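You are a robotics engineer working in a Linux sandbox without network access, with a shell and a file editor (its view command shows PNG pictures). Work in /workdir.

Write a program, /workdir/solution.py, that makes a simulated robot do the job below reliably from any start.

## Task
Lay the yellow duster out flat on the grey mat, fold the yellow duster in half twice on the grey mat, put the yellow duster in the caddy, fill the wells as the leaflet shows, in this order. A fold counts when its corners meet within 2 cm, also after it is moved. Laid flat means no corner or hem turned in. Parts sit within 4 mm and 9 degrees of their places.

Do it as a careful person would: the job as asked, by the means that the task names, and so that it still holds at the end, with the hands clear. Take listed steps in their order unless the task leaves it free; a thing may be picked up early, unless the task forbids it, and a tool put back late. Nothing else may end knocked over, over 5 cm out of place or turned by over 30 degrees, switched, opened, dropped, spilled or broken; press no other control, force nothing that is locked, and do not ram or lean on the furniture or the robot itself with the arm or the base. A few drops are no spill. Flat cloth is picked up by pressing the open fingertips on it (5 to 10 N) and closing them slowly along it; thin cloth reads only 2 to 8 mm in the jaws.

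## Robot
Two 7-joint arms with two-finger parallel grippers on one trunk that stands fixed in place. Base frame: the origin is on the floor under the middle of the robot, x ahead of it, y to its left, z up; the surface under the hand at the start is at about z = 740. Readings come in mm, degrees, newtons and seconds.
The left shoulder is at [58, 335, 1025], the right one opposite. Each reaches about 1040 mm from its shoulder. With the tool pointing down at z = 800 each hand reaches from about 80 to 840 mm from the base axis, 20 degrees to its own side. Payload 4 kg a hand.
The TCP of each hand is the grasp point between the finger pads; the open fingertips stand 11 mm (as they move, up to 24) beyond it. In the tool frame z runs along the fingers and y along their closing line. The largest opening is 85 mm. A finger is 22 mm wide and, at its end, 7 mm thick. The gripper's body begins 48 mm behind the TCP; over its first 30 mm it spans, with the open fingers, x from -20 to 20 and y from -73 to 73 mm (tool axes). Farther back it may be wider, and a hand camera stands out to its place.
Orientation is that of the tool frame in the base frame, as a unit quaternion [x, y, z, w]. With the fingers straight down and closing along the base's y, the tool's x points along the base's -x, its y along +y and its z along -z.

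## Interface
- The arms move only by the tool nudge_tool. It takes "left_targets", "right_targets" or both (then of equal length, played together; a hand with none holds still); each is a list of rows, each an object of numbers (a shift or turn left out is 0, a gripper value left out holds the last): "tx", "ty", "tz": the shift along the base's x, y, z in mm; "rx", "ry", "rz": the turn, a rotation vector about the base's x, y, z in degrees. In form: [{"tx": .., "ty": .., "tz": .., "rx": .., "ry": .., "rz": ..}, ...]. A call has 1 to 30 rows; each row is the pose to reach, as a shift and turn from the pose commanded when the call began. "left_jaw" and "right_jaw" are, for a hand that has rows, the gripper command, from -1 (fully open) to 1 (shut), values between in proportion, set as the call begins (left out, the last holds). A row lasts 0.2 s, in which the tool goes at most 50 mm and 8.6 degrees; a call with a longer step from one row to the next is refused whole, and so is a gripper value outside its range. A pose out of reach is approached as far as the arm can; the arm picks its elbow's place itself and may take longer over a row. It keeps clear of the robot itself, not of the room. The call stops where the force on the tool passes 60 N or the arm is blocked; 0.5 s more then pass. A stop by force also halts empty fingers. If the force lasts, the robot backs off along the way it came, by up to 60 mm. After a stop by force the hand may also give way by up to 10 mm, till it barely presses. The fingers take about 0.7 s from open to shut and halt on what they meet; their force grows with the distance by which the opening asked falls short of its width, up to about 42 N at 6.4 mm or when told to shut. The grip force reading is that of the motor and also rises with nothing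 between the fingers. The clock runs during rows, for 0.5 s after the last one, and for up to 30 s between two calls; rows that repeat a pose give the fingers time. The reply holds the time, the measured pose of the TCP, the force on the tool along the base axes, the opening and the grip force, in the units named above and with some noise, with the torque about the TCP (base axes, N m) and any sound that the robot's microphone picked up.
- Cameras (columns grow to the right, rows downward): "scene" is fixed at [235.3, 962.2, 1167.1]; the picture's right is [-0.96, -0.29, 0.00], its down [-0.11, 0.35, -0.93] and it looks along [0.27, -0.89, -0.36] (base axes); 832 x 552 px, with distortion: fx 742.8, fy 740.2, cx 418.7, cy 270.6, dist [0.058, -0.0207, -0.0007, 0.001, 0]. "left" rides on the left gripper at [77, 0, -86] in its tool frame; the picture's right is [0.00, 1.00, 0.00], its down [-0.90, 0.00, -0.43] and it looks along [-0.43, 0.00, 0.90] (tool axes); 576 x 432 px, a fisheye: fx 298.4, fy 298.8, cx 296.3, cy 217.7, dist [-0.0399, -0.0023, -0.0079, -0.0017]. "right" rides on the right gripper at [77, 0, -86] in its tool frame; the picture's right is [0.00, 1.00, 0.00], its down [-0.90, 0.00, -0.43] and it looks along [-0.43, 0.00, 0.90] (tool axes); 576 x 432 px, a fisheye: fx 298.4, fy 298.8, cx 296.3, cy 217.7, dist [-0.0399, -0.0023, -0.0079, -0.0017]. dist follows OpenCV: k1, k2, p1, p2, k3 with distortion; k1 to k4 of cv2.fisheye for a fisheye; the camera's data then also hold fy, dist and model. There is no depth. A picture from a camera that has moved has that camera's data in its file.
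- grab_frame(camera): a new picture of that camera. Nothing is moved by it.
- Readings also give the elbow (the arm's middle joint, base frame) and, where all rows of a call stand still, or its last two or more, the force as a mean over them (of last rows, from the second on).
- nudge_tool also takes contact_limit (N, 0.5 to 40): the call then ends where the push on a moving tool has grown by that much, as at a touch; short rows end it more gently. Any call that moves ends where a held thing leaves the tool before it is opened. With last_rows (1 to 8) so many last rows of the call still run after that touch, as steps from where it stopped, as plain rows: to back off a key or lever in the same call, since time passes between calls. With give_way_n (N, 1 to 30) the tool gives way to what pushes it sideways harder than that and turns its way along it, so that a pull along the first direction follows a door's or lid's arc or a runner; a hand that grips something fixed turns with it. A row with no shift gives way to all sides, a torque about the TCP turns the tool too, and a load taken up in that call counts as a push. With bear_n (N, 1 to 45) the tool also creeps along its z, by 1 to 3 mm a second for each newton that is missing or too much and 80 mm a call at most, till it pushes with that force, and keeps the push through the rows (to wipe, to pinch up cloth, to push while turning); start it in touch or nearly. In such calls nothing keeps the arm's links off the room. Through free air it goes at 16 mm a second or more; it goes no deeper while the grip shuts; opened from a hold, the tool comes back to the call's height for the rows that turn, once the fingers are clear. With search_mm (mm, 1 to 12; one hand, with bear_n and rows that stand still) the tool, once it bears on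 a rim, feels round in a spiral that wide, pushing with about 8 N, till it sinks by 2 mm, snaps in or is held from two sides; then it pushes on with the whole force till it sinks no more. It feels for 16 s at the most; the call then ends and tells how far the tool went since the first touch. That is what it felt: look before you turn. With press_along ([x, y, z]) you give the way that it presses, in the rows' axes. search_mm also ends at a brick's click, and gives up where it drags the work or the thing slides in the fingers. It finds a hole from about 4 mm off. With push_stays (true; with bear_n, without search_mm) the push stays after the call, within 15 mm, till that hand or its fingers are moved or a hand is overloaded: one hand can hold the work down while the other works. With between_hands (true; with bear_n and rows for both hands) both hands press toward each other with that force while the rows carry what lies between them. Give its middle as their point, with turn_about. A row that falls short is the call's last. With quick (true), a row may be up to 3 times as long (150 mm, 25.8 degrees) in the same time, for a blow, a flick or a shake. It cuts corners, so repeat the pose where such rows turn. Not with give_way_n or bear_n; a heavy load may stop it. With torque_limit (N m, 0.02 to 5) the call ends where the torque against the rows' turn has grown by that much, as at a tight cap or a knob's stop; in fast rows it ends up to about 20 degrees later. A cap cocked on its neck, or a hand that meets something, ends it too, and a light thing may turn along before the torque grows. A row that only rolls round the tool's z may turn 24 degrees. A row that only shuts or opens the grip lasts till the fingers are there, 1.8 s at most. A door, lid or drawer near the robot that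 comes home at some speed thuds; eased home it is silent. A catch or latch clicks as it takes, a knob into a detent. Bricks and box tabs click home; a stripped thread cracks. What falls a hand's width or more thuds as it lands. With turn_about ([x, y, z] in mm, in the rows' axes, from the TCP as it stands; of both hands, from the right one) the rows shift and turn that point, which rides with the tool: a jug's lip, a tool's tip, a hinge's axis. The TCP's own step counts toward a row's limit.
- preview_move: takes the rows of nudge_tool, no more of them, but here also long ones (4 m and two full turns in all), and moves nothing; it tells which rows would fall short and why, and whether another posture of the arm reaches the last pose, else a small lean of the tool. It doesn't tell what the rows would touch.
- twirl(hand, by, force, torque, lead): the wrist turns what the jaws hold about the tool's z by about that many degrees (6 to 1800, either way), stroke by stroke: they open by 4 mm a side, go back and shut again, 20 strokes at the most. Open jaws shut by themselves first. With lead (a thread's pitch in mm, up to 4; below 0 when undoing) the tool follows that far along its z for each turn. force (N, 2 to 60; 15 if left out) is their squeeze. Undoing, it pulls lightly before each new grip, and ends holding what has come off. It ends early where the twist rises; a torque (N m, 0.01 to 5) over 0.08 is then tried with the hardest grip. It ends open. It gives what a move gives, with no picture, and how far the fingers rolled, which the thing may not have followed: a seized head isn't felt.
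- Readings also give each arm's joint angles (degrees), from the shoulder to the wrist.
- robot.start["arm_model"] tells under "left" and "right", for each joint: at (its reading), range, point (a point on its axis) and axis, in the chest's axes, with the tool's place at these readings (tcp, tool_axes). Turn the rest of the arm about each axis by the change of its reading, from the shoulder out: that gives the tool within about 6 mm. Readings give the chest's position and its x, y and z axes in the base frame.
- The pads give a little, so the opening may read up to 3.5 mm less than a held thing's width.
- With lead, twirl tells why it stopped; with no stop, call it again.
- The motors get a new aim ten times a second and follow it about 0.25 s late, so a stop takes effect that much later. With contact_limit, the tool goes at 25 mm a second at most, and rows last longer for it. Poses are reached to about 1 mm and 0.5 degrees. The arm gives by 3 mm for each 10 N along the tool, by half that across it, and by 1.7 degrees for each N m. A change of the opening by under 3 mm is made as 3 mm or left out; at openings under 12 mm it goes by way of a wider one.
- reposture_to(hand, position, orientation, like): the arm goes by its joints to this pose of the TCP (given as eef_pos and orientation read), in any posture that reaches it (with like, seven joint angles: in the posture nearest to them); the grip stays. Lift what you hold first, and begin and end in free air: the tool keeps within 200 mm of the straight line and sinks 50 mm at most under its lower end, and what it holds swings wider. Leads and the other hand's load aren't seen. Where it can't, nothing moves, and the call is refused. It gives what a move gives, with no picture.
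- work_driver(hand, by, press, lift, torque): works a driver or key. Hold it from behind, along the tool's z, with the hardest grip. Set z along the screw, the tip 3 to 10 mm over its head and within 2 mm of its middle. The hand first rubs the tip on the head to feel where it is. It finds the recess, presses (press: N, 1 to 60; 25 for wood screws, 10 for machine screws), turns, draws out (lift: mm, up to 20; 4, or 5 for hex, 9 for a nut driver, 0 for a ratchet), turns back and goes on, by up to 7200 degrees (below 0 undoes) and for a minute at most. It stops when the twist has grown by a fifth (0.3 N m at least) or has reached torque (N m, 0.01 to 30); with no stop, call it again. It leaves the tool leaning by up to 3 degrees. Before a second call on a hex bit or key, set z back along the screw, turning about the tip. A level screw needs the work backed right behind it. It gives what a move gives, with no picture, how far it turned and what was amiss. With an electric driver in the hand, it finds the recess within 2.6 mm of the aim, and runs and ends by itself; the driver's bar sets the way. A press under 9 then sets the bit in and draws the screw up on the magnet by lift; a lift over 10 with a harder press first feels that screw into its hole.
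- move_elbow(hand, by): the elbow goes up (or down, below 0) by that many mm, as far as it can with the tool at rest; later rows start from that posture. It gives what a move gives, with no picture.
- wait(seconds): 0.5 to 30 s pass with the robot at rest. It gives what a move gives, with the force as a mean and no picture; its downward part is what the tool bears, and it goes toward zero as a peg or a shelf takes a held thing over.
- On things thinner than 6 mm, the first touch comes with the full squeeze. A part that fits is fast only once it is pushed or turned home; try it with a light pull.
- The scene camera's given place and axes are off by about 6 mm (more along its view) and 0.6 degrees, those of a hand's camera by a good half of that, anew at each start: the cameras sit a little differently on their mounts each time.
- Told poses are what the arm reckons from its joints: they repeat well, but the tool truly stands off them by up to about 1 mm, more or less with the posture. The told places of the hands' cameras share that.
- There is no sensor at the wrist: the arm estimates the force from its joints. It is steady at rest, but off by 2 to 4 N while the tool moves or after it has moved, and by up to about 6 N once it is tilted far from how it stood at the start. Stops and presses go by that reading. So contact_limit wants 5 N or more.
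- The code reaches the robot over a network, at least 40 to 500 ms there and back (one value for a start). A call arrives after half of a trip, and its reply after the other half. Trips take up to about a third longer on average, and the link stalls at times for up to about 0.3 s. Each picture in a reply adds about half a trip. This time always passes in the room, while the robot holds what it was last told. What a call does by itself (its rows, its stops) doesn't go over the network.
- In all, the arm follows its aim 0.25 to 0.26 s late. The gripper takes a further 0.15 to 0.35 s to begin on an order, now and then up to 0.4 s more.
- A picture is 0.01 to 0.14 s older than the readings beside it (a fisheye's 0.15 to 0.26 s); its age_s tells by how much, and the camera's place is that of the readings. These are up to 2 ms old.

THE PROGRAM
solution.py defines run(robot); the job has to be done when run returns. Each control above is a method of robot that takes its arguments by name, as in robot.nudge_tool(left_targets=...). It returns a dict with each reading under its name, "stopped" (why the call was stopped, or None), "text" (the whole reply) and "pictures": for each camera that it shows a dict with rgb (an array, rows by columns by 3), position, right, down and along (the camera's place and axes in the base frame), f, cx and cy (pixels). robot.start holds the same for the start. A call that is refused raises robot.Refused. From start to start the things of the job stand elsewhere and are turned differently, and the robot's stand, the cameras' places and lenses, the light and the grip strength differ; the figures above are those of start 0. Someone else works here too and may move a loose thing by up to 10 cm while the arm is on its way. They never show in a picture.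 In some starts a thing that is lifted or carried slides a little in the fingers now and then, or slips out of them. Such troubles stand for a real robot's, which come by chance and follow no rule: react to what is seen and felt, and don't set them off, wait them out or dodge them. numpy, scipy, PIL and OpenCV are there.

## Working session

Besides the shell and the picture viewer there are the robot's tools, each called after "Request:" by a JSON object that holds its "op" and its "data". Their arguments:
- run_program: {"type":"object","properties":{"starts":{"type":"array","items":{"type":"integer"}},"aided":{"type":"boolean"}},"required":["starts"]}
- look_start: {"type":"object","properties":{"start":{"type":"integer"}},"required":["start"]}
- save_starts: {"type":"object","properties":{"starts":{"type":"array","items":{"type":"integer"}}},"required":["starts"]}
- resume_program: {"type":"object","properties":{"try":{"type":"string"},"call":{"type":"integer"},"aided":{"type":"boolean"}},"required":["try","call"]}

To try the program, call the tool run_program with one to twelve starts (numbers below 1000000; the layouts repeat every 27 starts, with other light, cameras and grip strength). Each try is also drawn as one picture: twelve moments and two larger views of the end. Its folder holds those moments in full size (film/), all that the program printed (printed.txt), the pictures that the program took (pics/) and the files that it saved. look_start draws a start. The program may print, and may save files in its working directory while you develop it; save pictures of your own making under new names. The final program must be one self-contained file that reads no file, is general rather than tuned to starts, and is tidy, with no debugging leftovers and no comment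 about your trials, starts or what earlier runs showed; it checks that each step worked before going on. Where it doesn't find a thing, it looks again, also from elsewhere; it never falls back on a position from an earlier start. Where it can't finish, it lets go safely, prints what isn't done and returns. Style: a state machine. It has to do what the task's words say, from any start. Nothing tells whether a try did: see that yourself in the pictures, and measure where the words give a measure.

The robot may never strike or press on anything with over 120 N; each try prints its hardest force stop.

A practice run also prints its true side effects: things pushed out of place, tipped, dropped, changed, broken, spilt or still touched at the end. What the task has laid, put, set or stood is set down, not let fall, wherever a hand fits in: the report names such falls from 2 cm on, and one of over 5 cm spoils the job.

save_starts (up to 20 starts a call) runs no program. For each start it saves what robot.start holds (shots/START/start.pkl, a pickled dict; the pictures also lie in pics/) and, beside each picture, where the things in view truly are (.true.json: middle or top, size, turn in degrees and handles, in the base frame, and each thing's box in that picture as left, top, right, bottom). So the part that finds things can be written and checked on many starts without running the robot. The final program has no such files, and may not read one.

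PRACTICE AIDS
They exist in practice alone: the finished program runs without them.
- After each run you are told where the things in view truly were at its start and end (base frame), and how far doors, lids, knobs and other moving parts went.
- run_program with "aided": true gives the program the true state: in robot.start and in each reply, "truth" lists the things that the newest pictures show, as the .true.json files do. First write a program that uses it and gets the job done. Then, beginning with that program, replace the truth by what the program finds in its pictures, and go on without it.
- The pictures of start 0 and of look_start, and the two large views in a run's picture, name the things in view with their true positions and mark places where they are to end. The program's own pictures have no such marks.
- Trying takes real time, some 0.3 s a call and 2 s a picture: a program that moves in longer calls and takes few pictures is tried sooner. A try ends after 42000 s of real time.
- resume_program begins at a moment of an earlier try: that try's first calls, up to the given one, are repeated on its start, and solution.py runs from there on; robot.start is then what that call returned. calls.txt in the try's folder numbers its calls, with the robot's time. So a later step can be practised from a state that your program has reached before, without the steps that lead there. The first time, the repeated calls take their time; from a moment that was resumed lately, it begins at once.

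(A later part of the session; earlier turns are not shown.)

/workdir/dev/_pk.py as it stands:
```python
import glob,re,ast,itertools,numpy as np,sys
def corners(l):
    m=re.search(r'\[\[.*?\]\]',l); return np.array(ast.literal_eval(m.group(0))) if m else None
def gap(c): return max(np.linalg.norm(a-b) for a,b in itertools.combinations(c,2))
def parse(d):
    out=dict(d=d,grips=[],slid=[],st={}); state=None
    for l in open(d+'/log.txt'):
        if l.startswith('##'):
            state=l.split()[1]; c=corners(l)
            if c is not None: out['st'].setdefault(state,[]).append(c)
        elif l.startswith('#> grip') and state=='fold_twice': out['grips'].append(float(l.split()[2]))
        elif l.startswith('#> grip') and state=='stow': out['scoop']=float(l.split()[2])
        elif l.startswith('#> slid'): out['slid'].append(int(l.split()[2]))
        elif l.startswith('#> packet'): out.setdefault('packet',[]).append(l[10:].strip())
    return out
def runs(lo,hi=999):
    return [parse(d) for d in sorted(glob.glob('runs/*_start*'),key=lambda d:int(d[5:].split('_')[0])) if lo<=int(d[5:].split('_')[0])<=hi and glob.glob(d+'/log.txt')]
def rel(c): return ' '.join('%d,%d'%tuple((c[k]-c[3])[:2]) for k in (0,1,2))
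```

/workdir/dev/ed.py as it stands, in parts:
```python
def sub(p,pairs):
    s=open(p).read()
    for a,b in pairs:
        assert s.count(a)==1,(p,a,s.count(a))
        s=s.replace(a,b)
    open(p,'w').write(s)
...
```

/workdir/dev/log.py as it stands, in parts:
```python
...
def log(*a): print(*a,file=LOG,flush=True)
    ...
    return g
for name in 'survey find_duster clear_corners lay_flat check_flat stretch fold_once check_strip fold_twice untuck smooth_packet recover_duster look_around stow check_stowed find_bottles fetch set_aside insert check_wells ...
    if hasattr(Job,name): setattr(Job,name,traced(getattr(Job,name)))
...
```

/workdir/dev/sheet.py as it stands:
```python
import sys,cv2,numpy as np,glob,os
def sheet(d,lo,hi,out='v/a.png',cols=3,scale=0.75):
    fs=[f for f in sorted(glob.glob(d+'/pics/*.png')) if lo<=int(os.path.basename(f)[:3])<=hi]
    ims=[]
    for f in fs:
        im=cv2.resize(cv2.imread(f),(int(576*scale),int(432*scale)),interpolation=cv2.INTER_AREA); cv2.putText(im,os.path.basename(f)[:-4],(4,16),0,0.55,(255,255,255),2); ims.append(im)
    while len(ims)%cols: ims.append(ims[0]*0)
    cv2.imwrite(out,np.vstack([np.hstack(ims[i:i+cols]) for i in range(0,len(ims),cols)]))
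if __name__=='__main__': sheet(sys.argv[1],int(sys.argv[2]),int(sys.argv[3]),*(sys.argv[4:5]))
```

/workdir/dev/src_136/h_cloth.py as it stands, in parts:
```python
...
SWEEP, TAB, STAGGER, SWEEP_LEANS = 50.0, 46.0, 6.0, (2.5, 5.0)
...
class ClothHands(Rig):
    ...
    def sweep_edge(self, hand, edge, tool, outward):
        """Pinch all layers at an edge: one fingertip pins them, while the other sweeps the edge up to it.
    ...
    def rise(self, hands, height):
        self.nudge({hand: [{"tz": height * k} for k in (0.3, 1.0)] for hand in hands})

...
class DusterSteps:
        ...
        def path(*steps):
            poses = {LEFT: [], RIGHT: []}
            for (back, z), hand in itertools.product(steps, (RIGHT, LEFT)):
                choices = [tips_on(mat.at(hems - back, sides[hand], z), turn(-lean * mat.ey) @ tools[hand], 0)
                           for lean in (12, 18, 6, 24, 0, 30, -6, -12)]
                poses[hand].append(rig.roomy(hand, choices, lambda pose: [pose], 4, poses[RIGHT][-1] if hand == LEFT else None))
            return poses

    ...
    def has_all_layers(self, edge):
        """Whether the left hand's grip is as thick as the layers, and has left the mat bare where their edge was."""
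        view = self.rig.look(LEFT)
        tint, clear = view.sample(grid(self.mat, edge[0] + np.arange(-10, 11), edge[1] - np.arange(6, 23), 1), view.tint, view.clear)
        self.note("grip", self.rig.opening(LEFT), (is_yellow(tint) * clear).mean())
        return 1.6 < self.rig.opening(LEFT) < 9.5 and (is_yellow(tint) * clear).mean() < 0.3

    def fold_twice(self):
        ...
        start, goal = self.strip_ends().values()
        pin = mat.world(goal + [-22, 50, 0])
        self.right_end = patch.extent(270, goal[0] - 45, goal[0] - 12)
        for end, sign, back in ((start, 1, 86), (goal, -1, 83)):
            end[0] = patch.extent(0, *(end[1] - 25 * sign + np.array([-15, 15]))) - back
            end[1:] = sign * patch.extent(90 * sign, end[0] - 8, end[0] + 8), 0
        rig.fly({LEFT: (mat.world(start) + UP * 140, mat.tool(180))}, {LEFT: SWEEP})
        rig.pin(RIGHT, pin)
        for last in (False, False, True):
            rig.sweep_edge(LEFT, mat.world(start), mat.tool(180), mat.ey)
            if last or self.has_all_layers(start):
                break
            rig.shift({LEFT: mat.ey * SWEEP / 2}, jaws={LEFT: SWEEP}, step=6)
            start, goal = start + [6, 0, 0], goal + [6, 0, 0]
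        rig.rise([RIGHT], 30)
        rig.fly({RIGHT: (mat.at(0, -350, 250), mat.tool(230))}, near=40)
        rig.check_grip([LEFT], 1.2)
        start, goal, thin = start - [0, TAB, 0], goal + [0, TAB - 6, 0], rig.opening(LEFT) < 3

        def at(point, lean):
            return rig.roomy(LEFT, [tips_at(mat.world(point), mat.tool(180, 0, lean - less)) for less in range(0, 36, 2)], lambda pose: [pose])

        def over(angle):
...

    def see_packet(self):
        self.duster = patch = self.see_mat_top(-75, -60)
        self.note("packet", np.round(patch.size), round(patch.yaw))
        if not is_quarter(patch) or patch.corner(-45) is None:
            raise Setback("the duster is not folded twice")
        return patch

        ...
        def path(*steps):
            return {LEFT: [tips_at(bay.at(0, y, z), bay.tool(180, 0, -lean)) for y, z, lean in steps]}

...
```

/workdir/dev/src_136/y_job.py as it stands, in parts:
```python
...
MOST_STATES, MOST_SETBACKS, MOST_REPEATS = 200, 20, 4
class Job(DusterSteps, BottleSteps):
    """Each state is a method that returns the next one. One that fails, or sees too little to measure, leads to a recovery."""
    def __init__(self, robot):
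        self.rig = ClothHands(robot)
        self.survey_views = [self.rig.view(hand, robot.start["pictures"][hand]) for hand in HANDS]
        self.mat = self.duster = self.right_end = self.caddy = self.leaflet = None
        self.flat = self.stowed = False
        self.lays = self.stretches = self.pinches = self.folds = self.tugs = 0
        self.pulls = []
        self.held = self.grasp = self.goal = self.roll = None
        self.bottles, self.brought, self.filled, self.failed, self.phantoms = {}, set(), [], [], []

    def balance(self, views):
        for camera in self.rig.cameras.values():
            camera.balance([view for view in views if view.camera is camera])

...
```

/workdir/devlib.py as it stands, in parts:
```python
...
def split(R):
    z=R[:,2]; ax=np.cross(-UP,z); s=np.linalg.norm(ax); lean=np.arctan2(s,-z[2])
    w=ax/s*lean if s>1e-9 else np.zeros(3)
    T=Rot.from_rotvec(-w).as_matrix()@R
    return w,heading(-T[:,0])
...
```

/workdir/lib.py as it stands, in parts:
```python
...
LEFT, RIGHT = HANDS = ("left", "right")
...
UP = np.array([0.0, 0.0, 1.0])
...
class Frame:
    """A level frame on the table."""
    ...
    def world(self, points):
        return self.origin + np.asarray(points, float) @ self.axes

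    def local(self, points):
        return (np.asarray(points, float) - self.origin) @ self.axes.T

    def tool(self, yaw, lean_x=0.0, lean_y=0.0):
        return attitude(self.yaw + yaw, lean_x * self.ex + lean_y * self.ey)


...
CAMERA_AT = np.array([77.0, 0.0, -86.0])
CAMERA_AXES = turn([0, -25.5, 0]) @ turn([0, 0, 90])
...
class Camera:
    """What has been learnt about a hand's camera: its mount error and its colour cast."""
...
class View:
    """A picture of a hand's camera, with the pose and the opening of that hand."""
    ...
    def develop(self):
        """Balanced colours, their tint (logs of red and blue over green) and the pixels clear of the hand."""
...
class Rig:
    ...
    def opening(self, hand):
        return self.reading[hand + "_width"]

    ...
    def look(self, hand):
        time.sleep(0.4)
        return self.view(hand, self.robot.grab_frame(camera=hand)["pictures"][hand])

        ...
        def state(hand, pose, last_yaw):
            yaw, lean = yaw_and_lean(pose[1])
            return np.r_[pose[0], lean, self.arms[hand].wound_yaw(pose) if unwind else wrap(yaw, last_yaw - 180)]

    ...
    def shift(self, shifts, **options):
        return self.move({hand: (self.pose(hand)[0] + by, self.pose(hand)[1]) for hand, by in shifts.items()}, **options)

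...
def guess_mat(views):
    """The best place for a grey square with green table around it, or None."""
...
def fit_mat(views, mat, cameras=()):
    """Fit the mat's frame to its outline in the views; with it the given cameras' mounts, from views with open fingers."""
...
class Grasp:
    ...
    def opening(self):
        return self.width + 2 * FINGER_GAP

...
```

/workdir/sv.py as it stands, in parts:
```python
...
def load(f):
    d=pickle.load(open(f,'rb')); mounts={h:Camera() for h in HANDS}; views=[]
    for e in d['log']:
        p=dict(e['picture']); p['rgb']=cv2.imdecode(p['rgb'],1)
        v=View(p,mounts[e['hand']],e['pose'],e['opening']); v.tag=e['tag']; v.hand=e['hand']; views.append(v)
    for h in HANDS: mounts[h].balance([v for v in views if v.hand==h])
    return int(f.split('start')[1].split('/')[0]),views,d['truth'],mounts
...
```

View /workdir/v/a.png

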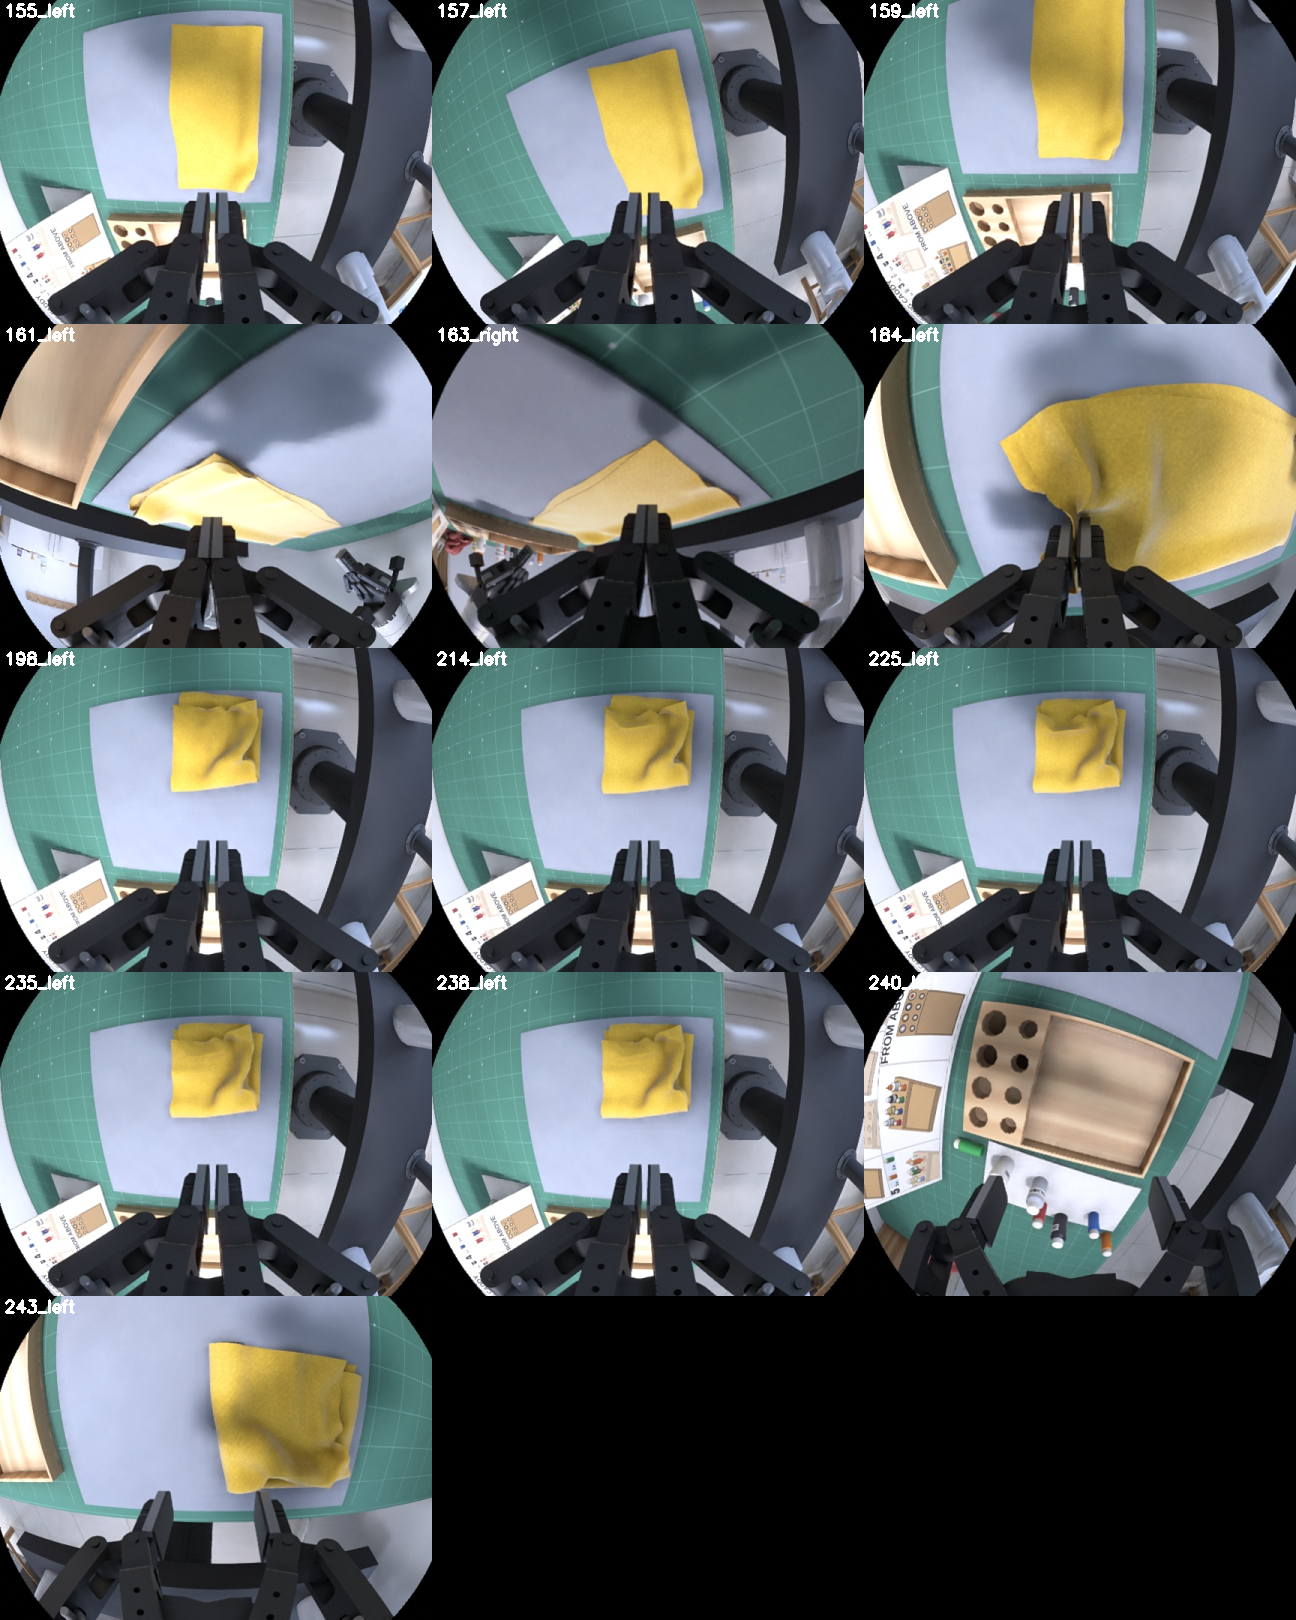

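```bash
cd /workdir; python - <<'E'
import glob,json,cv2,numpy as np,os
ims=[]
for d in sorted(glob.glob('runs/136_start*')):
    fs=sorted(glob.glob(d+'/pics/*_left.json'))
    # grip picture: camera low, looking with yaw 180
    best=None
    for f in fs:
        j=json.load(open(f)); p=j['position']; r=j['right']
        if p[2]<870 and r[1]>0.9 and int(os.path.basename(f)[:3])>100 and best is None and p[1]<200: best=f
    L=[l.split() for l in open(d+'/calls.txt')]
    im=cv2.imread(best[:-4]+'png')[60:400,100:500]; cv2.putText(im,d[-3:]+' '+os.path.basename(best)[:3],(4,20),0,0.7,(0,0,255),2); ims.append(im)
cv2.imwrite('v/a.png',np.vstack([np.hstack(ims[i:i+4]) for i in range(0,12,4)]))
print(j.keys())
E
```

```text
Traceback (most recent call last):
  File "<stdin>", line 11, in <module>
TypeError: 'NoneType' object is not subscriptable
```

View /workdir/v/a.png

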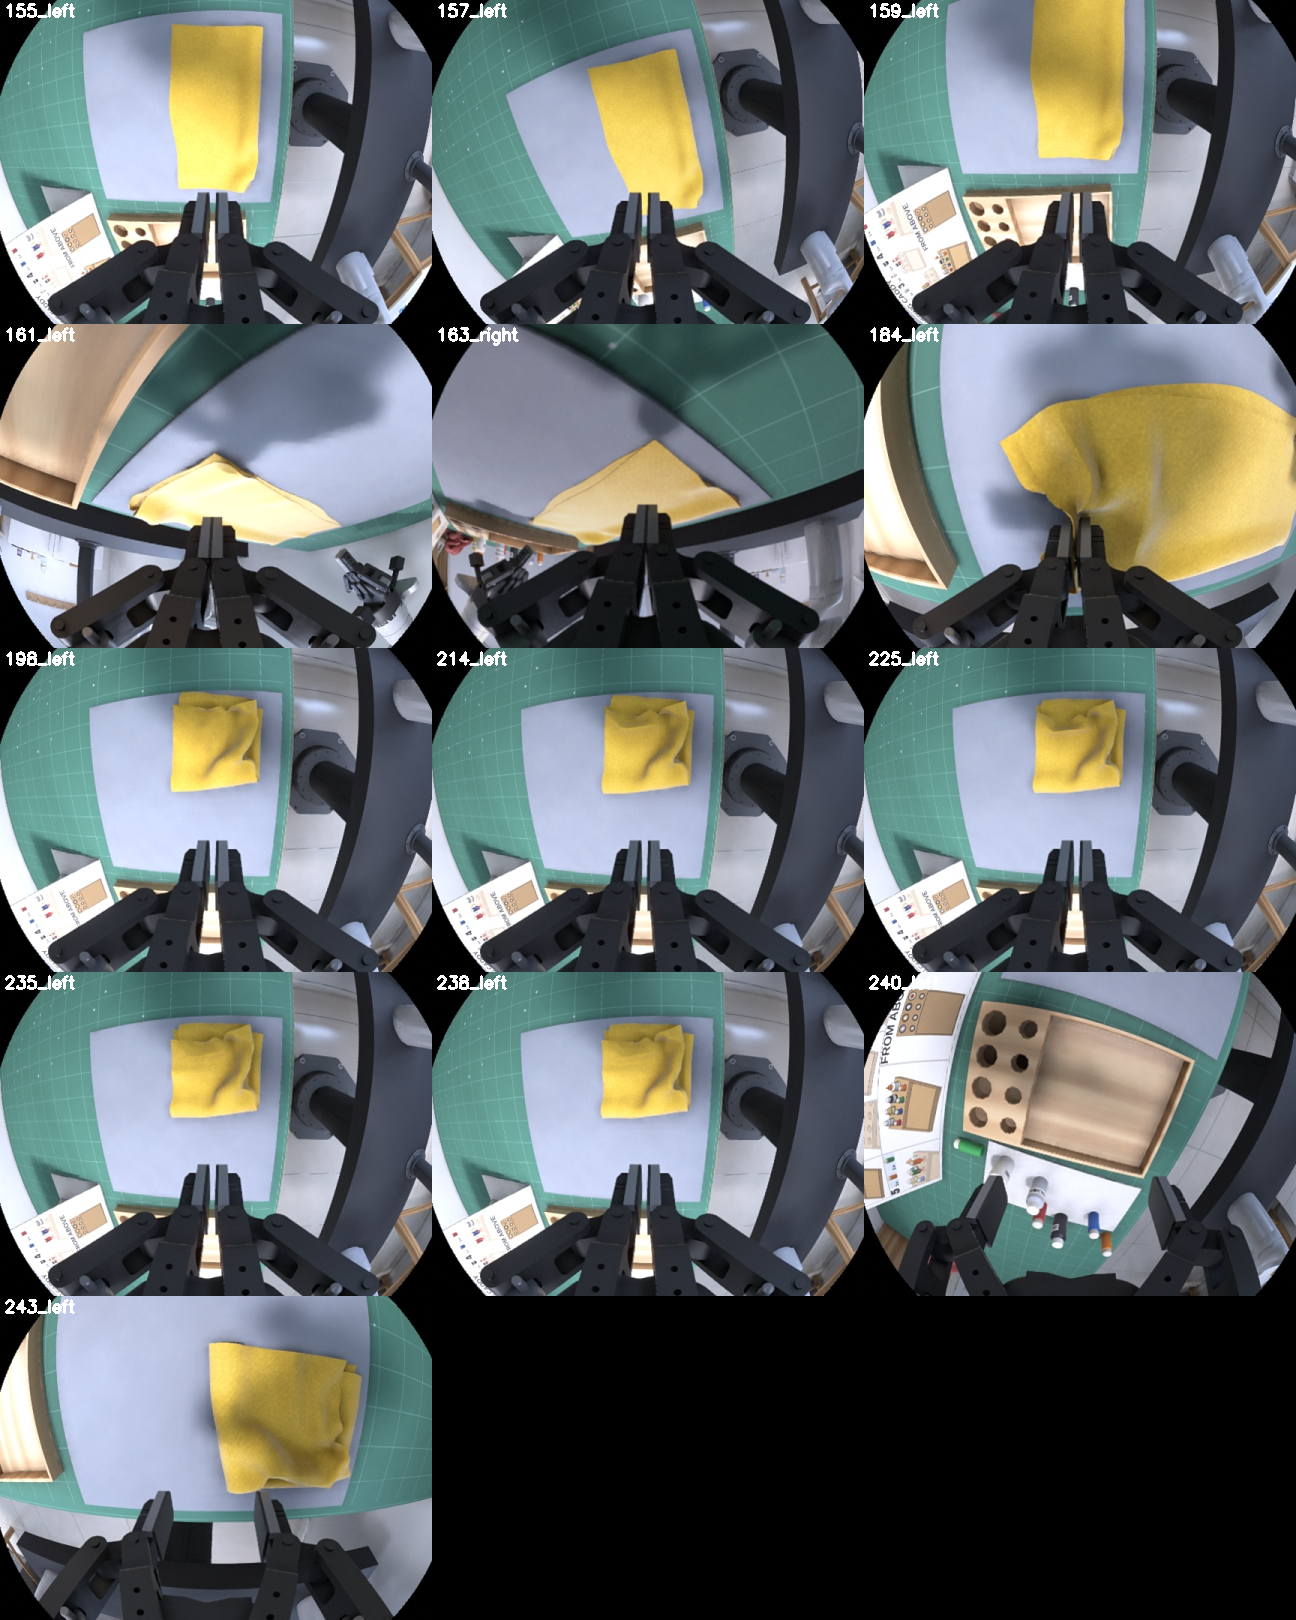

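```bash
cd /workdir; python - <<'E'
import glob,json,cv2,numpy as np,os
ims=[]
for d in sorted(glob.glob('runs/136_start*')):
    fs=sorted(glob.glob(d+'/pics/*.json'))
    last=max(i for i,f in enumerate(fs) if 'right' in f and int(os.path.basename(f)[:3])<330)
    best=fs[last+1]
    im=cv2.imread(best[:-4]+'png')[50:380,130:480]; cv2.putText(im,d[-3:]+' '+os.path.basename(best)[:3],(4,20),0,0.7,(0,0,255),2); ims.append(im)
cv2.imwrite('v/a.png',np.vstack([np.hstack(ims[i:i+4]) for i in range(0,12,4)]))
E
```

```text
(no output)
```

View /workdir/v/a.png

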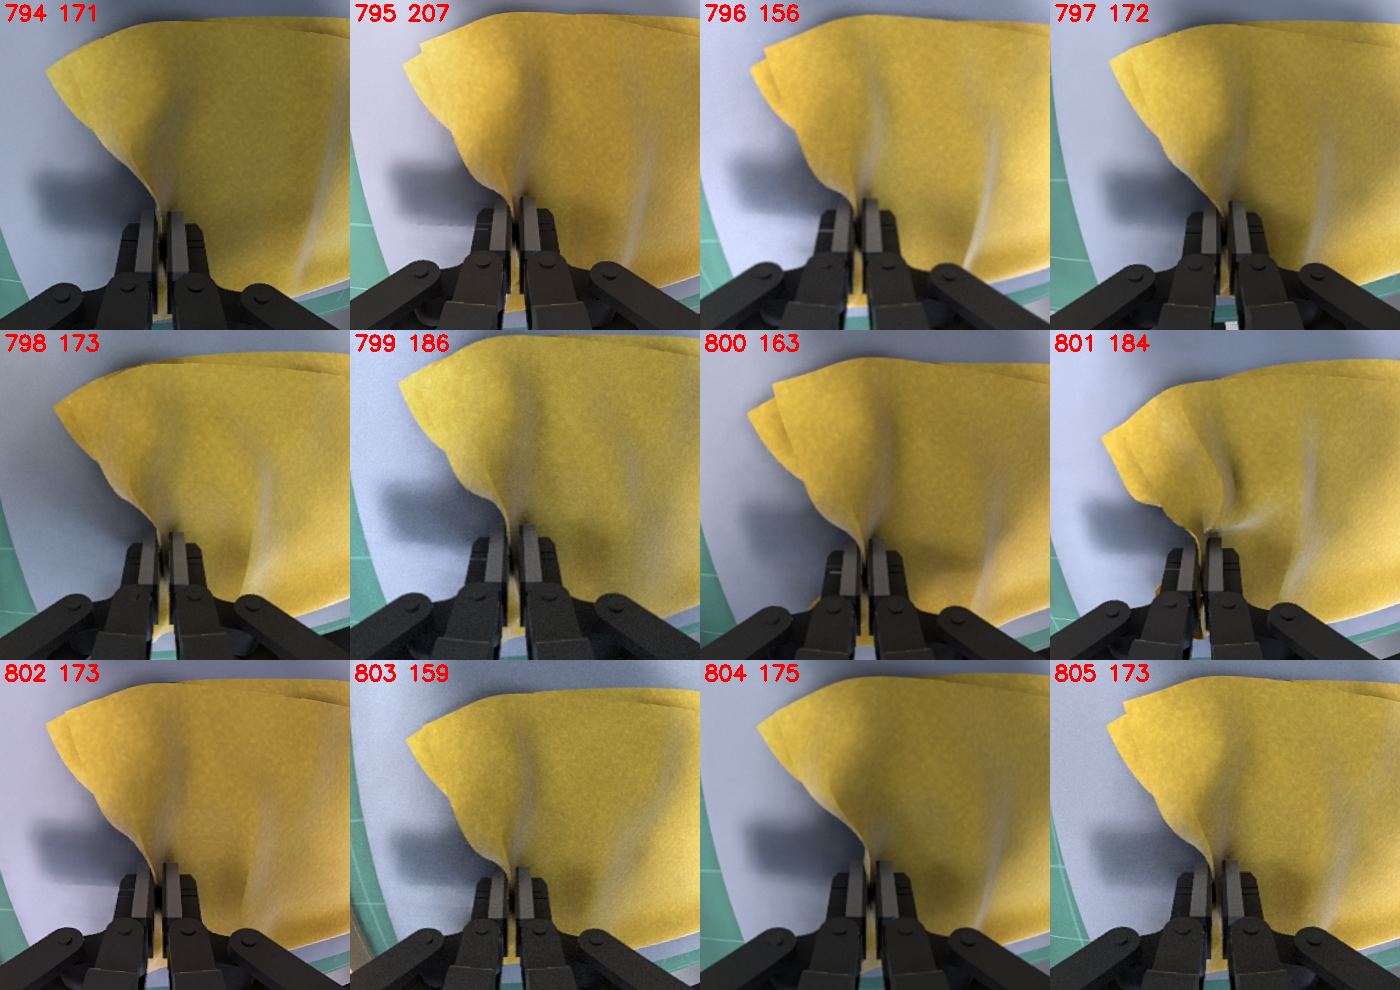

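```bash
cd /workdir; python - <<'E'
import cv2,numpy as np
d='runs/136_start801/pics/'
a=[cv2.resize(cv2.imread(d+'%d_left.png'%n)[140:300,150:480],None,fx=1.4,fy=1.4,interpolation=cv2.INTER_CUBIC) for n in (128,145,161)]
b=[cv2.resize(cv2.imread(d+'%d_right.png'%n)[140:300,120:450],None,fx=1.4,fy=1.4,interpolation=cv2.INTER_CUBIC) for n in (129,146,163)]
c=[cv2.resize(cv2.imread(d+'%d_left.png'%n)[10:270,180:400],(462,500),interpolation=cv2.INTER_CUBIC) for n in (121,138,155)]
cv2.imwrite('v/a.png',np.vstack([np.hstack(a),np.hstack(b),np.hstack(c)]))
E
cat dev/resume.py; cat dev/t8.py
```

```text
# resume harness: FROM = run number; then(job) gives the first state
def run(robot):
    global JOB
    n=int(os.getcwd().split('start')[-1]); s=pickle.load(open(f'/workdir/runs/{FROM}_start{n}/state.pkl','rb'))
    spy=Spy(robot); first=pickle.load(open('/workdir/shots/0/start.pkl','rb'))
    spy.start={'arm_model':first['arm_model'],'chest position':first['chest position'],**robot.start,'pictures':first['pictures']}
    JOB=job=Job(spy); job.mat=Frame(*s['mat'])
    for h,(mount,gains) in s['cameras'].items(): job.rig.cameras[h].mount,job.rig.cameras[h].gains=mount,gains
    if 'left_eef_pos' not in robot.start: job.rig.call('wait',seconds=0.5)
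    job.survey=lambda: then(job)
    job.run(); log('## end',job.rig.robot.n,rel())
MOST_SETBACKS=0
START=os.getcwd().split('start')[-1]
q=open('/workdir/dev/queue.txt').read().split('\n'); open('/workdir/dev/queue.txt','w').write('\n'.join(q[1:]))
PRE=0; PEEK=True; FORCE=7
exec(q[0]); log('#> variant',q[0])
def sweep_edge(self, hand, edge, tool, outward):
    gaps, axis = [*np.linspace(SWEEP, 13, int((SWEEP-13)/7.4+1.5)), 0], np.cross(outward, UP)
    lean = (SWEEP_LEANS[1] - SWEEP_LEANS[0]) / (len(gaps) - 1)
    pose = pad_at(edge + outward * (SWEEP - TAB + PRE), turn(-SWEEP_LEANS[0] * axis) @ tool, SWEEP, outward)
    self.go({hand: [raised(pose, z) for z in (35, 18, 2)]})
    self.press([hand],FORCE)
    if PRE: self.wipe({hand:-outward*PRE})
    if PEEK: self.look(hand)
    for last, gap in zip(gaps, gaps[1:]):
        by = outward * ((max(gap, 2) - last) / 2 + np.radians(lean) * tip_length(gap))
        step = dict(zip(("tx", "ty", "rx", "ry"), [*by[:2], *(-lean * axis[:2])]))
        self.nudge({hand: [{key: k * step[key] for key in step} for k in ((0, 1) if gap else (0, 0.5, 1))]}, {hand: gap}, **pressing(FORCE))
        if PEEK: self.look(hand)
    self.ease([hand])
    self.tighten([hand])
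ClothHands.sweep_edge=sweep_edge
def then(job):
    job.folds=1; job.flat=True; job.tugs=5
    return job.check_strip
Job.finish=lambda self: None
Job.smooth_packet=traced(type('f',(),{'__name__':'smooth_packet','__call__':lambda s,j:None})())
def smooth_packet(self): self.see_packet()
Job.smooth_packet=traced(smooth_packet)
```

View /workdir/v/a.png

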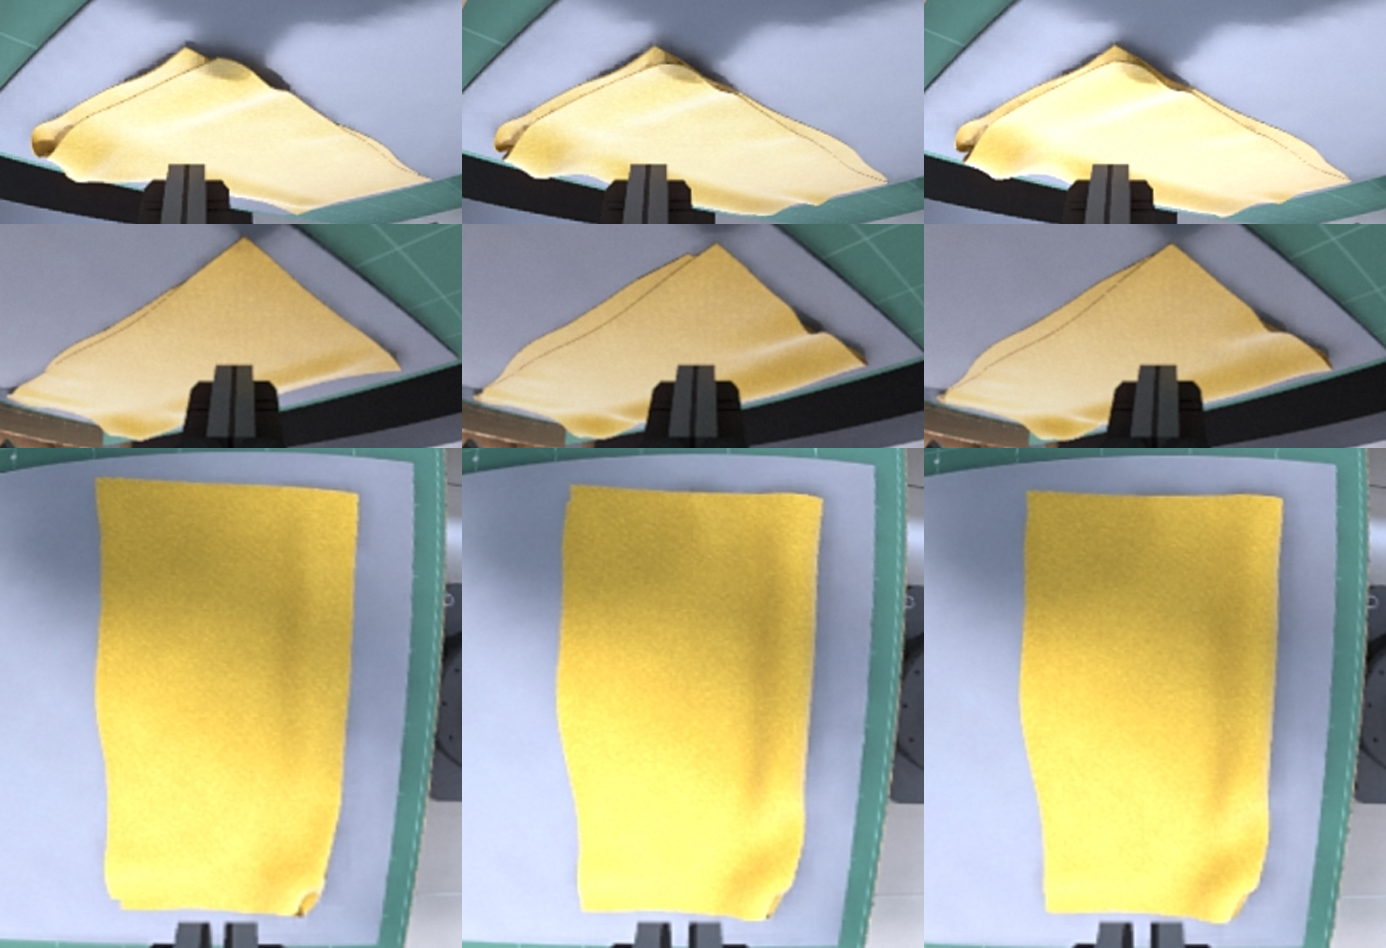

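```bash
cd /workdir; cat runs/136_start801/pics/005_right.json | head -c 600; echo; cat > dev/_mkstate.py <<'E'
import json,pickle,cv2,glob,os,numpy as np
import lib
from lib import *
def mkview(f,cams):
    j=json.load(open(f[:-3]+'json')); h='left' if 'left' in f else 'right'
    p={k:(np.array(v) if isinstance(v,list) else v) for k,v in j.items()}; p['rgb']=cv2.imread(f)[...,::-1]
    u,_,vt=np.linalg.svd(np.array([p[k] for k in ('right','down','along')]).T); tool=u@vt@CAMERA_AXES.T
    return View(p,cams[h],(p['position']-tool@CAMERA_AT,tool),85)
def mkstate(d):
    cams={h:Camera() for h in HANDS}
    fs=[f for f in sorted(glob.glob(d+'/pics/*.png')) if 'scene' not in f][:6]
    vs=[mkview(f,cams) for f in fs]
    def bal(vs):
        for c in cams.values(): c.balance([v for v in vs if v.camera is c])
    bal(vs[:2]); m=guess_mat(vs[:2])
    for v in vs: v.develop()
    bal(vs); m=fit_mat(vs,m,list(cams.values()))
    pickle.dump(dict(cameras={h:(c.mount,c.gains) for h,c in cams.items()},mat=(m.origin,m.yaw)),open(d+'/state.pkl','wb'))
    print(m.origin,m.yaw); return m,cams
E
python -c "exec(open('dev/_mkstate.py').read()); mkstate('runs/136_start801')"
python - <<'E'
exec(open('dev/ed.py').read())
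sub('src/h_cloth.py',[
('''        """Whether the left hand's grip is as thick as the layers, and has left the mat bare where their edge was."""''',
 '''        """Whether the left hand's grip is as thick as the doubled layers, and has left the mat bare where their edge was."""'''),
('return 1.6 < self.rig.opening(LEFT) < 9.5 and','return 3 <= self.rig.opening(LEFT) < 9.5 and'),
('''        for last in (False, False, True):
            rig.sweep_edge(LEFT, mat.world(start), mat.tool(180), mat.ey)
            if last or self.has_all_layers(start):
                break
            rig.shift({LEFT: mat.ey * SWEEP / 2}, jaws={LEFT: SWEEP}, step=6)
            start, goal = start + [6, 0, 0], goal + [6, 0, 0]
''','''        rig.sweep_edge(LEFT, mat.world(start), mat.tool(180), mat.ey)
        self.sweeps += 1
        if not self.has_all_layers(start) and self.sweeps < 4:
            return self.let_edge_go
'''),
('''    def see_packet(self):''','''    def let_edge_go(self):
        """Lift a poor pinch a little and open it, so that the strip's end falls flat again."""
        rig, mat = self.rig, self.mat
        rig.shift({LEFT: UP * 22 - mat.ey * 3}, step=6)
        rig.shift({LEFT: mat.ey * 22}, jaws={LEFT: SWEEP}, step=6)
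        rig.rise(HANDS, 50)
        self.tugs = 0
        return self.check_strip

    def see_packet(self):'''),
])
sub('src/y_job.py',[('self.pinches = self.folds','self.pinches = self.sweeps = self.folds')])
sub('dev/log.py',[('fold_twice untuck','fold_twice let_edge_go')])
E
cat > dev/t9.py <<'E'
FROM=136; MOST_SETBACKS=1
def then(job):
    job.folds=1; job.flat=True; job.sweeps=1; job.rig.look(LEFT); log('#> grip',job.rig.opening(LEFT))
    return job.let_edge_go
Job.finish=lambda self: None
Job.find_bottles=lambda self: None
E
python build.py dev/log.py dev/resume.py dev/t9.py
```

```text
{"position": [620.9, -154.0, 1110.8], "right": [-0.4973, -0.8677, 0.0001], "down": [-0.7806, 0.4474, 0.4365], "along": [-0.3788, 0.2169, -0.8997], "f": 298.4, "cx": 296.3, "cy": 217.7, "fy": 298.8, "dist": [-0.0399, -0.0023, -0.0079, -0.0017], "model": "fisheye", "age_s": 0.194}
[ 531.4569094  -100.63890014  744.        ] 0.08585641120505953
```

Request:
{"op": "resume_program", "data": {"try": "136_start801", "call": 152, "aided": true}}

```text
start 801: the program ran to its end; ended at 657 s after 237 calls; force stops 0; side effects: none; picture: runs/137_start801/film.png
truly, at the start (base frame, mm): yellow duster middle [759.0, -410.0, 741.0], its own corners [[964.0, -493.0, 741.0], [844.0, -215.0, 742.0], [564.0, -330.0, 741.0], [687.0, -599.0, 760.0]], 100% lying open; grey mat top [533.0, -101.0, 744.0], turned -90.0 degrees; caddy top [504.0, 211.0, 746.0], turned -87.0 degrees; caddy middle [553.0, 214.0, 755.0], turned -87.0 degrees; silver paint bottle middle [551.0, 393.0, 783.0], turned -1.0 degrees; gold paint bottle middle [638.0, 469.0, 783.0], turned 8.0 degrees; black paint bottle middle [491.0, 468.0, 783.0], turned 94.0 degrees; white glue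 bottle middle [620.0, 376.0, 792.0], turned -90.0 degrees; red paint dauber middle [536.0, 447.0, 776.0], turned -110.0 degrees; blue paint dauber middle [431.0, 436.0, 776.0], turned -72.0 degrees; green paint dauber middle [697.0, 368.0, 751.0], turned 93.0 degrees; orange paint dauber middle [379.0, 495.0, 770.0], turned -16.0 degrees; grey mat middle [533.0, -101.0, 742.0], turned -90.0 degrees; bottle board middle [515.0, 409.0, 743.0], turned -90.0 degrees
truly, at the end (base frame, mm): yellow duster middle [502.0, 213.0, 750.0], its own corners [[578.0, 140.0, 748.0], [578.0, 154.0, 749.0], [576.0, 151.0, 756.0], [575.0, 147.0, 747.0]], 26% lying open; grey mat top [534.0, -101.0, 744.0], turned -90.0 degrees; caddy top [504.0, 211.0, 746.0], turned -87.0 degrees; caddy middle [553.0, 214.0, 755.0], turned -87.0 degrees; silver paint bottle middle [551.0, 393.0, 783.0], turned -1.0 degrees; gold paint bottle middle [638.0, 469.0, 783.0], turned 8.0 degrees; black paint bottle middle [491.0, 468.0, 783.0], turned 94.0 degrees; white glue bottle middle [620.0, 376.0, 792.0], turned -90.0 degrees; red paint dauber middle [536.0, 447.0, 776.0], turned -110.0 degrees; blue paint dauber middle [431.0, 436.0, 776.0], turned -72.0 degrees; green paint dauber middle [697.0, 368.0, 751.0], turned 93.0 degrees; orange paint dauber middle [379.0, 495.0, 770.0], turned -16.0 degrees; bottle board middle [515.0, 409.0, 743.0], turned -90.0 degrees; caddy leaflet middle [853.0, 270.0, 873.0], turned -92.0 degrees; grey mat middle [534.0, -101.0, 742.0], turned -90.0 degrees
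```

```bash
cd /workdir; grep "^##\|^#>\|^!!" runs/137_start801/log.txt | cut -c1-170; python dev/sheet.py runs/137_start801 0 999; ls runs/137_start801/pics/*.png | wc -l
```

```text
#> grip 2.5
## let_edge_go 1 [[2, -158, 1], [-24, 133, 2], [-29, 143, 1], [1, -149, 1]] top 31 open 0.48
## check_strip 4 [[2, -158, 1], [-10, 132, 19], [-42, 138, 1], [1, -149, 1]] top 32 open 0.49
#> strip 4 0 0
## check_strip 19 [[0, -161, 1], [-11, 135, 9], [-10, 138, 1], [1, -149, 1]] top 32 open 0.50
#> strip 0 -4.9 -2
## fold_twice 29 [[0, -161, 1], [-11, 135, 9], [-10, 138, 1], [1, -149, 1]] top 32 open 0.50
#> grip 2.5 0.0
## let_edge_go 46 [[1, -161, 1], [-19, 134, 4], [-26, 143, 1], [2, -149, 1]] top 33 open 0.48
## check_strip 49 [[0, -161, 1], [-24, 133, 3], [-42, 134, 1], [2, -149, 1]] top 30 open 0.50
#> strip 12 -6.9 -2
## check_strip 64 [[2, -157, 1], [-16, 137, 20], [-25, 140, 1], [2, -149, 1]] top 29 open 0.51
#> strip 4 0 -1
## check_strip 79 [[0, -160, 1], [-14, 135, 9], [-6, 140, 1], [2, -149, 1]] top 26 open 0.51
#> strip 0 -3.1 -2
## fold_twice 89 [[0, -160, 1], [-14, 135, 9], [-6, 140, 1], [2, -149, 1]] top 26 open 0.51
#> grip 2.5 0.0
## let_edge_go 106 [[0, -160, 1], [-19, 133, 27], [-22, 142, 1], [3, -149, 1]] top 39 open 0.47
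## check_strip 109 [[0, -160, 1], [-10, 131, 6], [-29, 140, 0], [3, -149, 1]] top 29 open 0.51
#> strip 6 -4.0 -3
## check_strip 124 [[1, -159, 1], [-8, 133, 8], [-18, 145, 1], [3, -149, 1]] top 26 open 0.51
#> strip 6 -7.0 -2
## check_strip 139 [[1, -156, 1], [-8, 134, 10], [-9, 144, 1], [3, -149, 1]] top 27 open 0.51
#> strip 4 0 -2
## check_strip 154 [[2, -158, 1], [-11, 133, 9], [-8, 144, 1], [3, -149, 1]] top 28 open 0.51
#> strip 4 0 -1
## fold_twice 164 [[2, -158, 1], [-11, 133, 9], [-8, 144, 1], [3, -149, 1]] top 28 open 0.51
#> grip 10.5 0.0028011205
## released [[2, -158, 1], [5, -139, 5], [0, -140, 15], [4, -149, 1]] top 28 open 0.27
## smooth_packet 189 [[2, -158, 1], [5, -139, 5], [0, -140, 15], [4, -149, 1]] top 28 open 0.27
#> packet [155. 152.] -1
#> beyond -1.0
## stow 203 [[3, -158, 1], [6, -141, 4], [2, -146, 12], [4, -149, 1]] top 27 open 0.27
#> packet [155. 154.] 0
#> grip 2.5
## check_stowed 226 [[47, 242, 4], [47, 259, 5], [44, 255, 13], [44, 248, 3]] top 29 open 0.26
#> stowed [151. 154.] [-1.  4.  8.] [76. 81.]
#> slid 3
## check_stowed 235 [[47, 241, 4], [47, 255, 5], [45, 252, 12], [44, 248, 3]] top 28 open 0.26
#> stowed [151. 154.] [-1.  3.  8.] [76. 80.]
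#> slid 2
## end 237 [[47, 241, 4], [47, 255, 5], [45, 252, 12], [44, 248, 3]] top 28 open 0.26
56
```

```bash
cd /workdir; cat dev/_sw.py; python - <<'E'
import re,glob,pickle,ast,numpy as np
from lib import Frame
rows=[]
for d in sorted(glob.glob('runs/*_start*'),key=lambda d:int(d[5:].split('_')[0])):
    n=int(d[5:].split('_')[0])
    if n<121 or not glob.glob(d+'/log.txt'): continue
    m=Frame(*pickle.load(open(d+'/state.pkl','rb'))['mat'])
    st=None;c=None;p=None
    for l in open(d+'/log.txt'):
        if l.startswith('## '):
            st=l.split()[1]
            if st=='fold_twice': c=np.array(ast.literal_eval(re.search(r'\[\[.*?\]\]',l).group(0)))
        q=re.search(r' l p(\[[^]]*\])',l)
        if q: p=m.local(np.array(ast.literal_eval(q.group(1)),float))
        if l.startswith('#> grip') and st=='fold_twice':
            rows.append((n,d[-3:],float(l.split()[2]),c[1,0]-p[0],c[2,0]-p[0],c[1,1]-p[1],c[2,1]-p[1],c[1,2]))
R=[r for r in rows if r[0]>=133 or r[2]<3 or r[2]>4.5]
for r in sorted(R,key=lambda r:r[2]): print(r[0],r[1],r[2],np.round(r[3:]).astype(int))
A=np.array([r[2:] for r in rows]); N=A[(A[:,0]>=3)&(A[:,0]<=4.5)]; print(len(A),len(N),N.mean(0).round(1),N.std(0).round(1))
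E
```

```text
exec(open('dev/_pk.py').read())
def sweeps(lo,hi=999):
  out=[]
  for r in runs(lo,hi):
    L=open(r['d']+'/log.txt').read().split('\n')
    idx=[i for i,l in enumerate(L) if l.startswith('## fold_twice')]
    if not idx: continue
    seg=[]
    for l in L[idx[0]+1:]:
        if l.startswith('#> grip') or l.startswith('##'): break
        seg.append(l)
    lw=[(float(m.group(3)),int(m.group(4)),ast.literal_eval(m.group(1)),ast.literal_eval(m.group(2))) for l in seg for m in [re.search(r' l p(\[.*?\]) F(\[.*?\]) w([\d.]+) g(-?\d+)',l)] if m]
    rg=[int(m.group(1)) for l in seg for m in [re.search(r' r p.*? g(-?\d+)',l)] if m]
    k=next((i for i,x in enumerate(lw) if x[0]<10.9 and i>7),None)
    if k is None: continue
    s=r['st']; c=(s.get('released') or s.get('smooth_packet') or [None])[0]
    look=[l for l in seg if ' look ' in l]
    top=re.search(r'top (\d+)',look[-1]).group(1) if look and 'top' in look[-1] else '-'
    c0=s['fold_twice'][0]; cl=corners(look[-1]) if look else None
    out.append(dict(d=r['d'][5:].replace('start',''),rg=rg[-1] if rg else 0,first=lw[k][:2],last=lw[-1][:2],tight=lw[k][1]<12,top=top,drawn=None if cl is None else [int((cl-c0)[j][0]) for j in (1,2)],res=None if c is None else (int((c[1]-c[3])[1]),int((c[2]-c[3])[1])),n=len(r['grips']),fy=[x[3][1] for x in lw[3:k+1]]))
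  return outTraceback (most recent call last):
  File "<stdin>", line 7, in <module>
FileNotFoundError: [Errno 2] No such file or directory: 'runs/122_start724/state.pkl'
```

```bash
cd /workdir; cat > dev/_gx.py <<'E'
import re,glob,pickle,ast,os,numpy as np
from lib import Frame
def grips(lo,hi=999):
  rows=[]
  for d in sorted(glob.glob('runs/*_start*'),key=lambda d:int(d[5:].split('_')[0])):
    n=int(d[5:].split('_')[0])
    if not lo<=n<=hi or not os.path.exists(d+'/log.txt') or not os.path.exists(d+'/state.pkl'): continue
    m=Frame(*pickle.load(open(d+'/state.pkl','rb'))['mat'])
    st=None;c=None;p=None
    for l in open(d+'/log.txt'):
        if l.startswith('## '):
            st=l.split()[1]
            if st=='fold_twice': c=np.array(ast.literal_eval(re.search(r'\[\[.*?\]\]',l).group(0)))
        q=re.search(r' l p(\[[^]]*\])',l)
        if q: p=m.local(np.array(ast.literal_eval(q.group(1)),float))
        if l.startswith('#> grip') and st=='fold_twice':
            rows.append((n,d[-3:],float(l.split()[2]),c[1,0]-p[0],c[2,0]-p[0],c[1,1]-p[1],c[2,1]-p[1],c[1,2]))
  return rows
E
python - <<'E'
exec(open('dev/_gx.py').read())
rows=grips(121)
R=[r for r in rows if r[0]>=133 or r[2]<3 or r[2]>4.5]
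for r in sorted(R,key=lambda r:r[2]): print(r[0],r[1],r[2],np.round(r[3:]).astype(int))
A=np.array([r[2:] for r in rows]); N=A[(A[:,0]>=3)&(A[:,0]<=4.5)]; print(len(A),len(N),N.mean(0).round(1),N.std(0).round(1))
E
```

```text
Traceback (most recent call last):
  File "<stdin>", line 2, in <module>
  File "<string>", line 17, in grips
TypeError: 'NoneType' object is not subscriptable
```

```bash
cd /workdir; sed -i "s/and st=='fold_twice':\$/and st=='fold_twice' and p is not None and c is not None:/" dev/_gx.py; python - <<'E'
exec(open('dev/_gx.py').read())
rows=grips(121)
R=[r for r in rows if r[0]>=133 or r[2]<3 or r[2]>4.5]
for r in sorted(R,key=lambda r:r[2]): print(r[0],r[1],r[2],np.round(r[3:]).astype(int))
A=np.array([r[2:] for r in rows]); N=A[(A[:,0]>=3)&(A[:,0]<=4.5)]; print(len(A),len(N),N.mean(0).round(1),N.std(0).round(1))
E
```

```text
121 704 1.5 [43 85 46 38 10]
121 704 1.9 [42 84 46 38 10]
121 704 1.9 [41 83 47 39 10]
125 724 1.9 [99 85 19 54  2]
132 767 2.0 [86 87 28 31  6]
129 765 2.2 [84 84 41 44  4]
129 767 2.3 [86 87 40 43  6]
130 772 2.3 [87 86 39 43  4]
121 706 2.4 [30 88 32 42  3]
121 706 2.4 [30 88 31 41  3]
121 706 2.4 [29 87 32 42  3]
123 724 2.4 [75 71  2 39 25]
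125 735 2.4 [81 80 39 44  4]
125 733 2.4 [88 85 23 28  5]
129 769 2.4 [82 81 41 43  7]
129 764 2.5 [87 86 36 39  4]
137 801 2.5 [82 83 36 39  9]
137 801 2.5 [77 85 33 38  9]
127 747 2.7 [87 87 37 41  5]
129 761 2.7 [87 87 41 42  5]
135 792 2.7 [87 82 37 43  4]
130 770 2.8 [82 85 41 44  3]
125 732 2.9 [83 84 34 40  5]
129 766 2.9 [82 87 42 42  5]
131 767 2.9 [86 87 41 44  6]
134 767 2.9 [85 86 55 58  6]
135 784 3.2 [87 87 38 43 10]
135 783 3.2 [85 86 39 42  6]
135 785 3.2 [87 84 36 42  5]
135 782 3.3 [88 86 35 39  3]
135 786 3.5 [88 87 38 44  6]
135 787 3.5 [87 87 43 45  5]
135 793 3.6 [86 84 38 41  4]
135 788 3.6 [85 84 41 43  9]
133 767 4.0 [87 88 40 43  6]
135 791 4.0 [88 88 42 45  6]
121 720 4.8 [86 86 33 36  6]
121 710 6.1 [85 86 36 42  4]
135 790 6.6 [85 81 36 42  3]
127 756 7.3 [88 86 37 41  6]
121 712 8.7 [84 84 32 38  3]
125 735 9.5 [87 86 38 43  4]
129 769 10.3 [86 85 41 43  7]
137 801 10.5 [80 83 26 37  9]
121 724 10.8 [88 87 37 41  5]
123 724 10.8 [75 71  1 38 25]
86 50 [ 3.5 86.4 86.  38.8 42.4  5. ] [0.3 1.7 1.9 2.4 2.  1.6]
```

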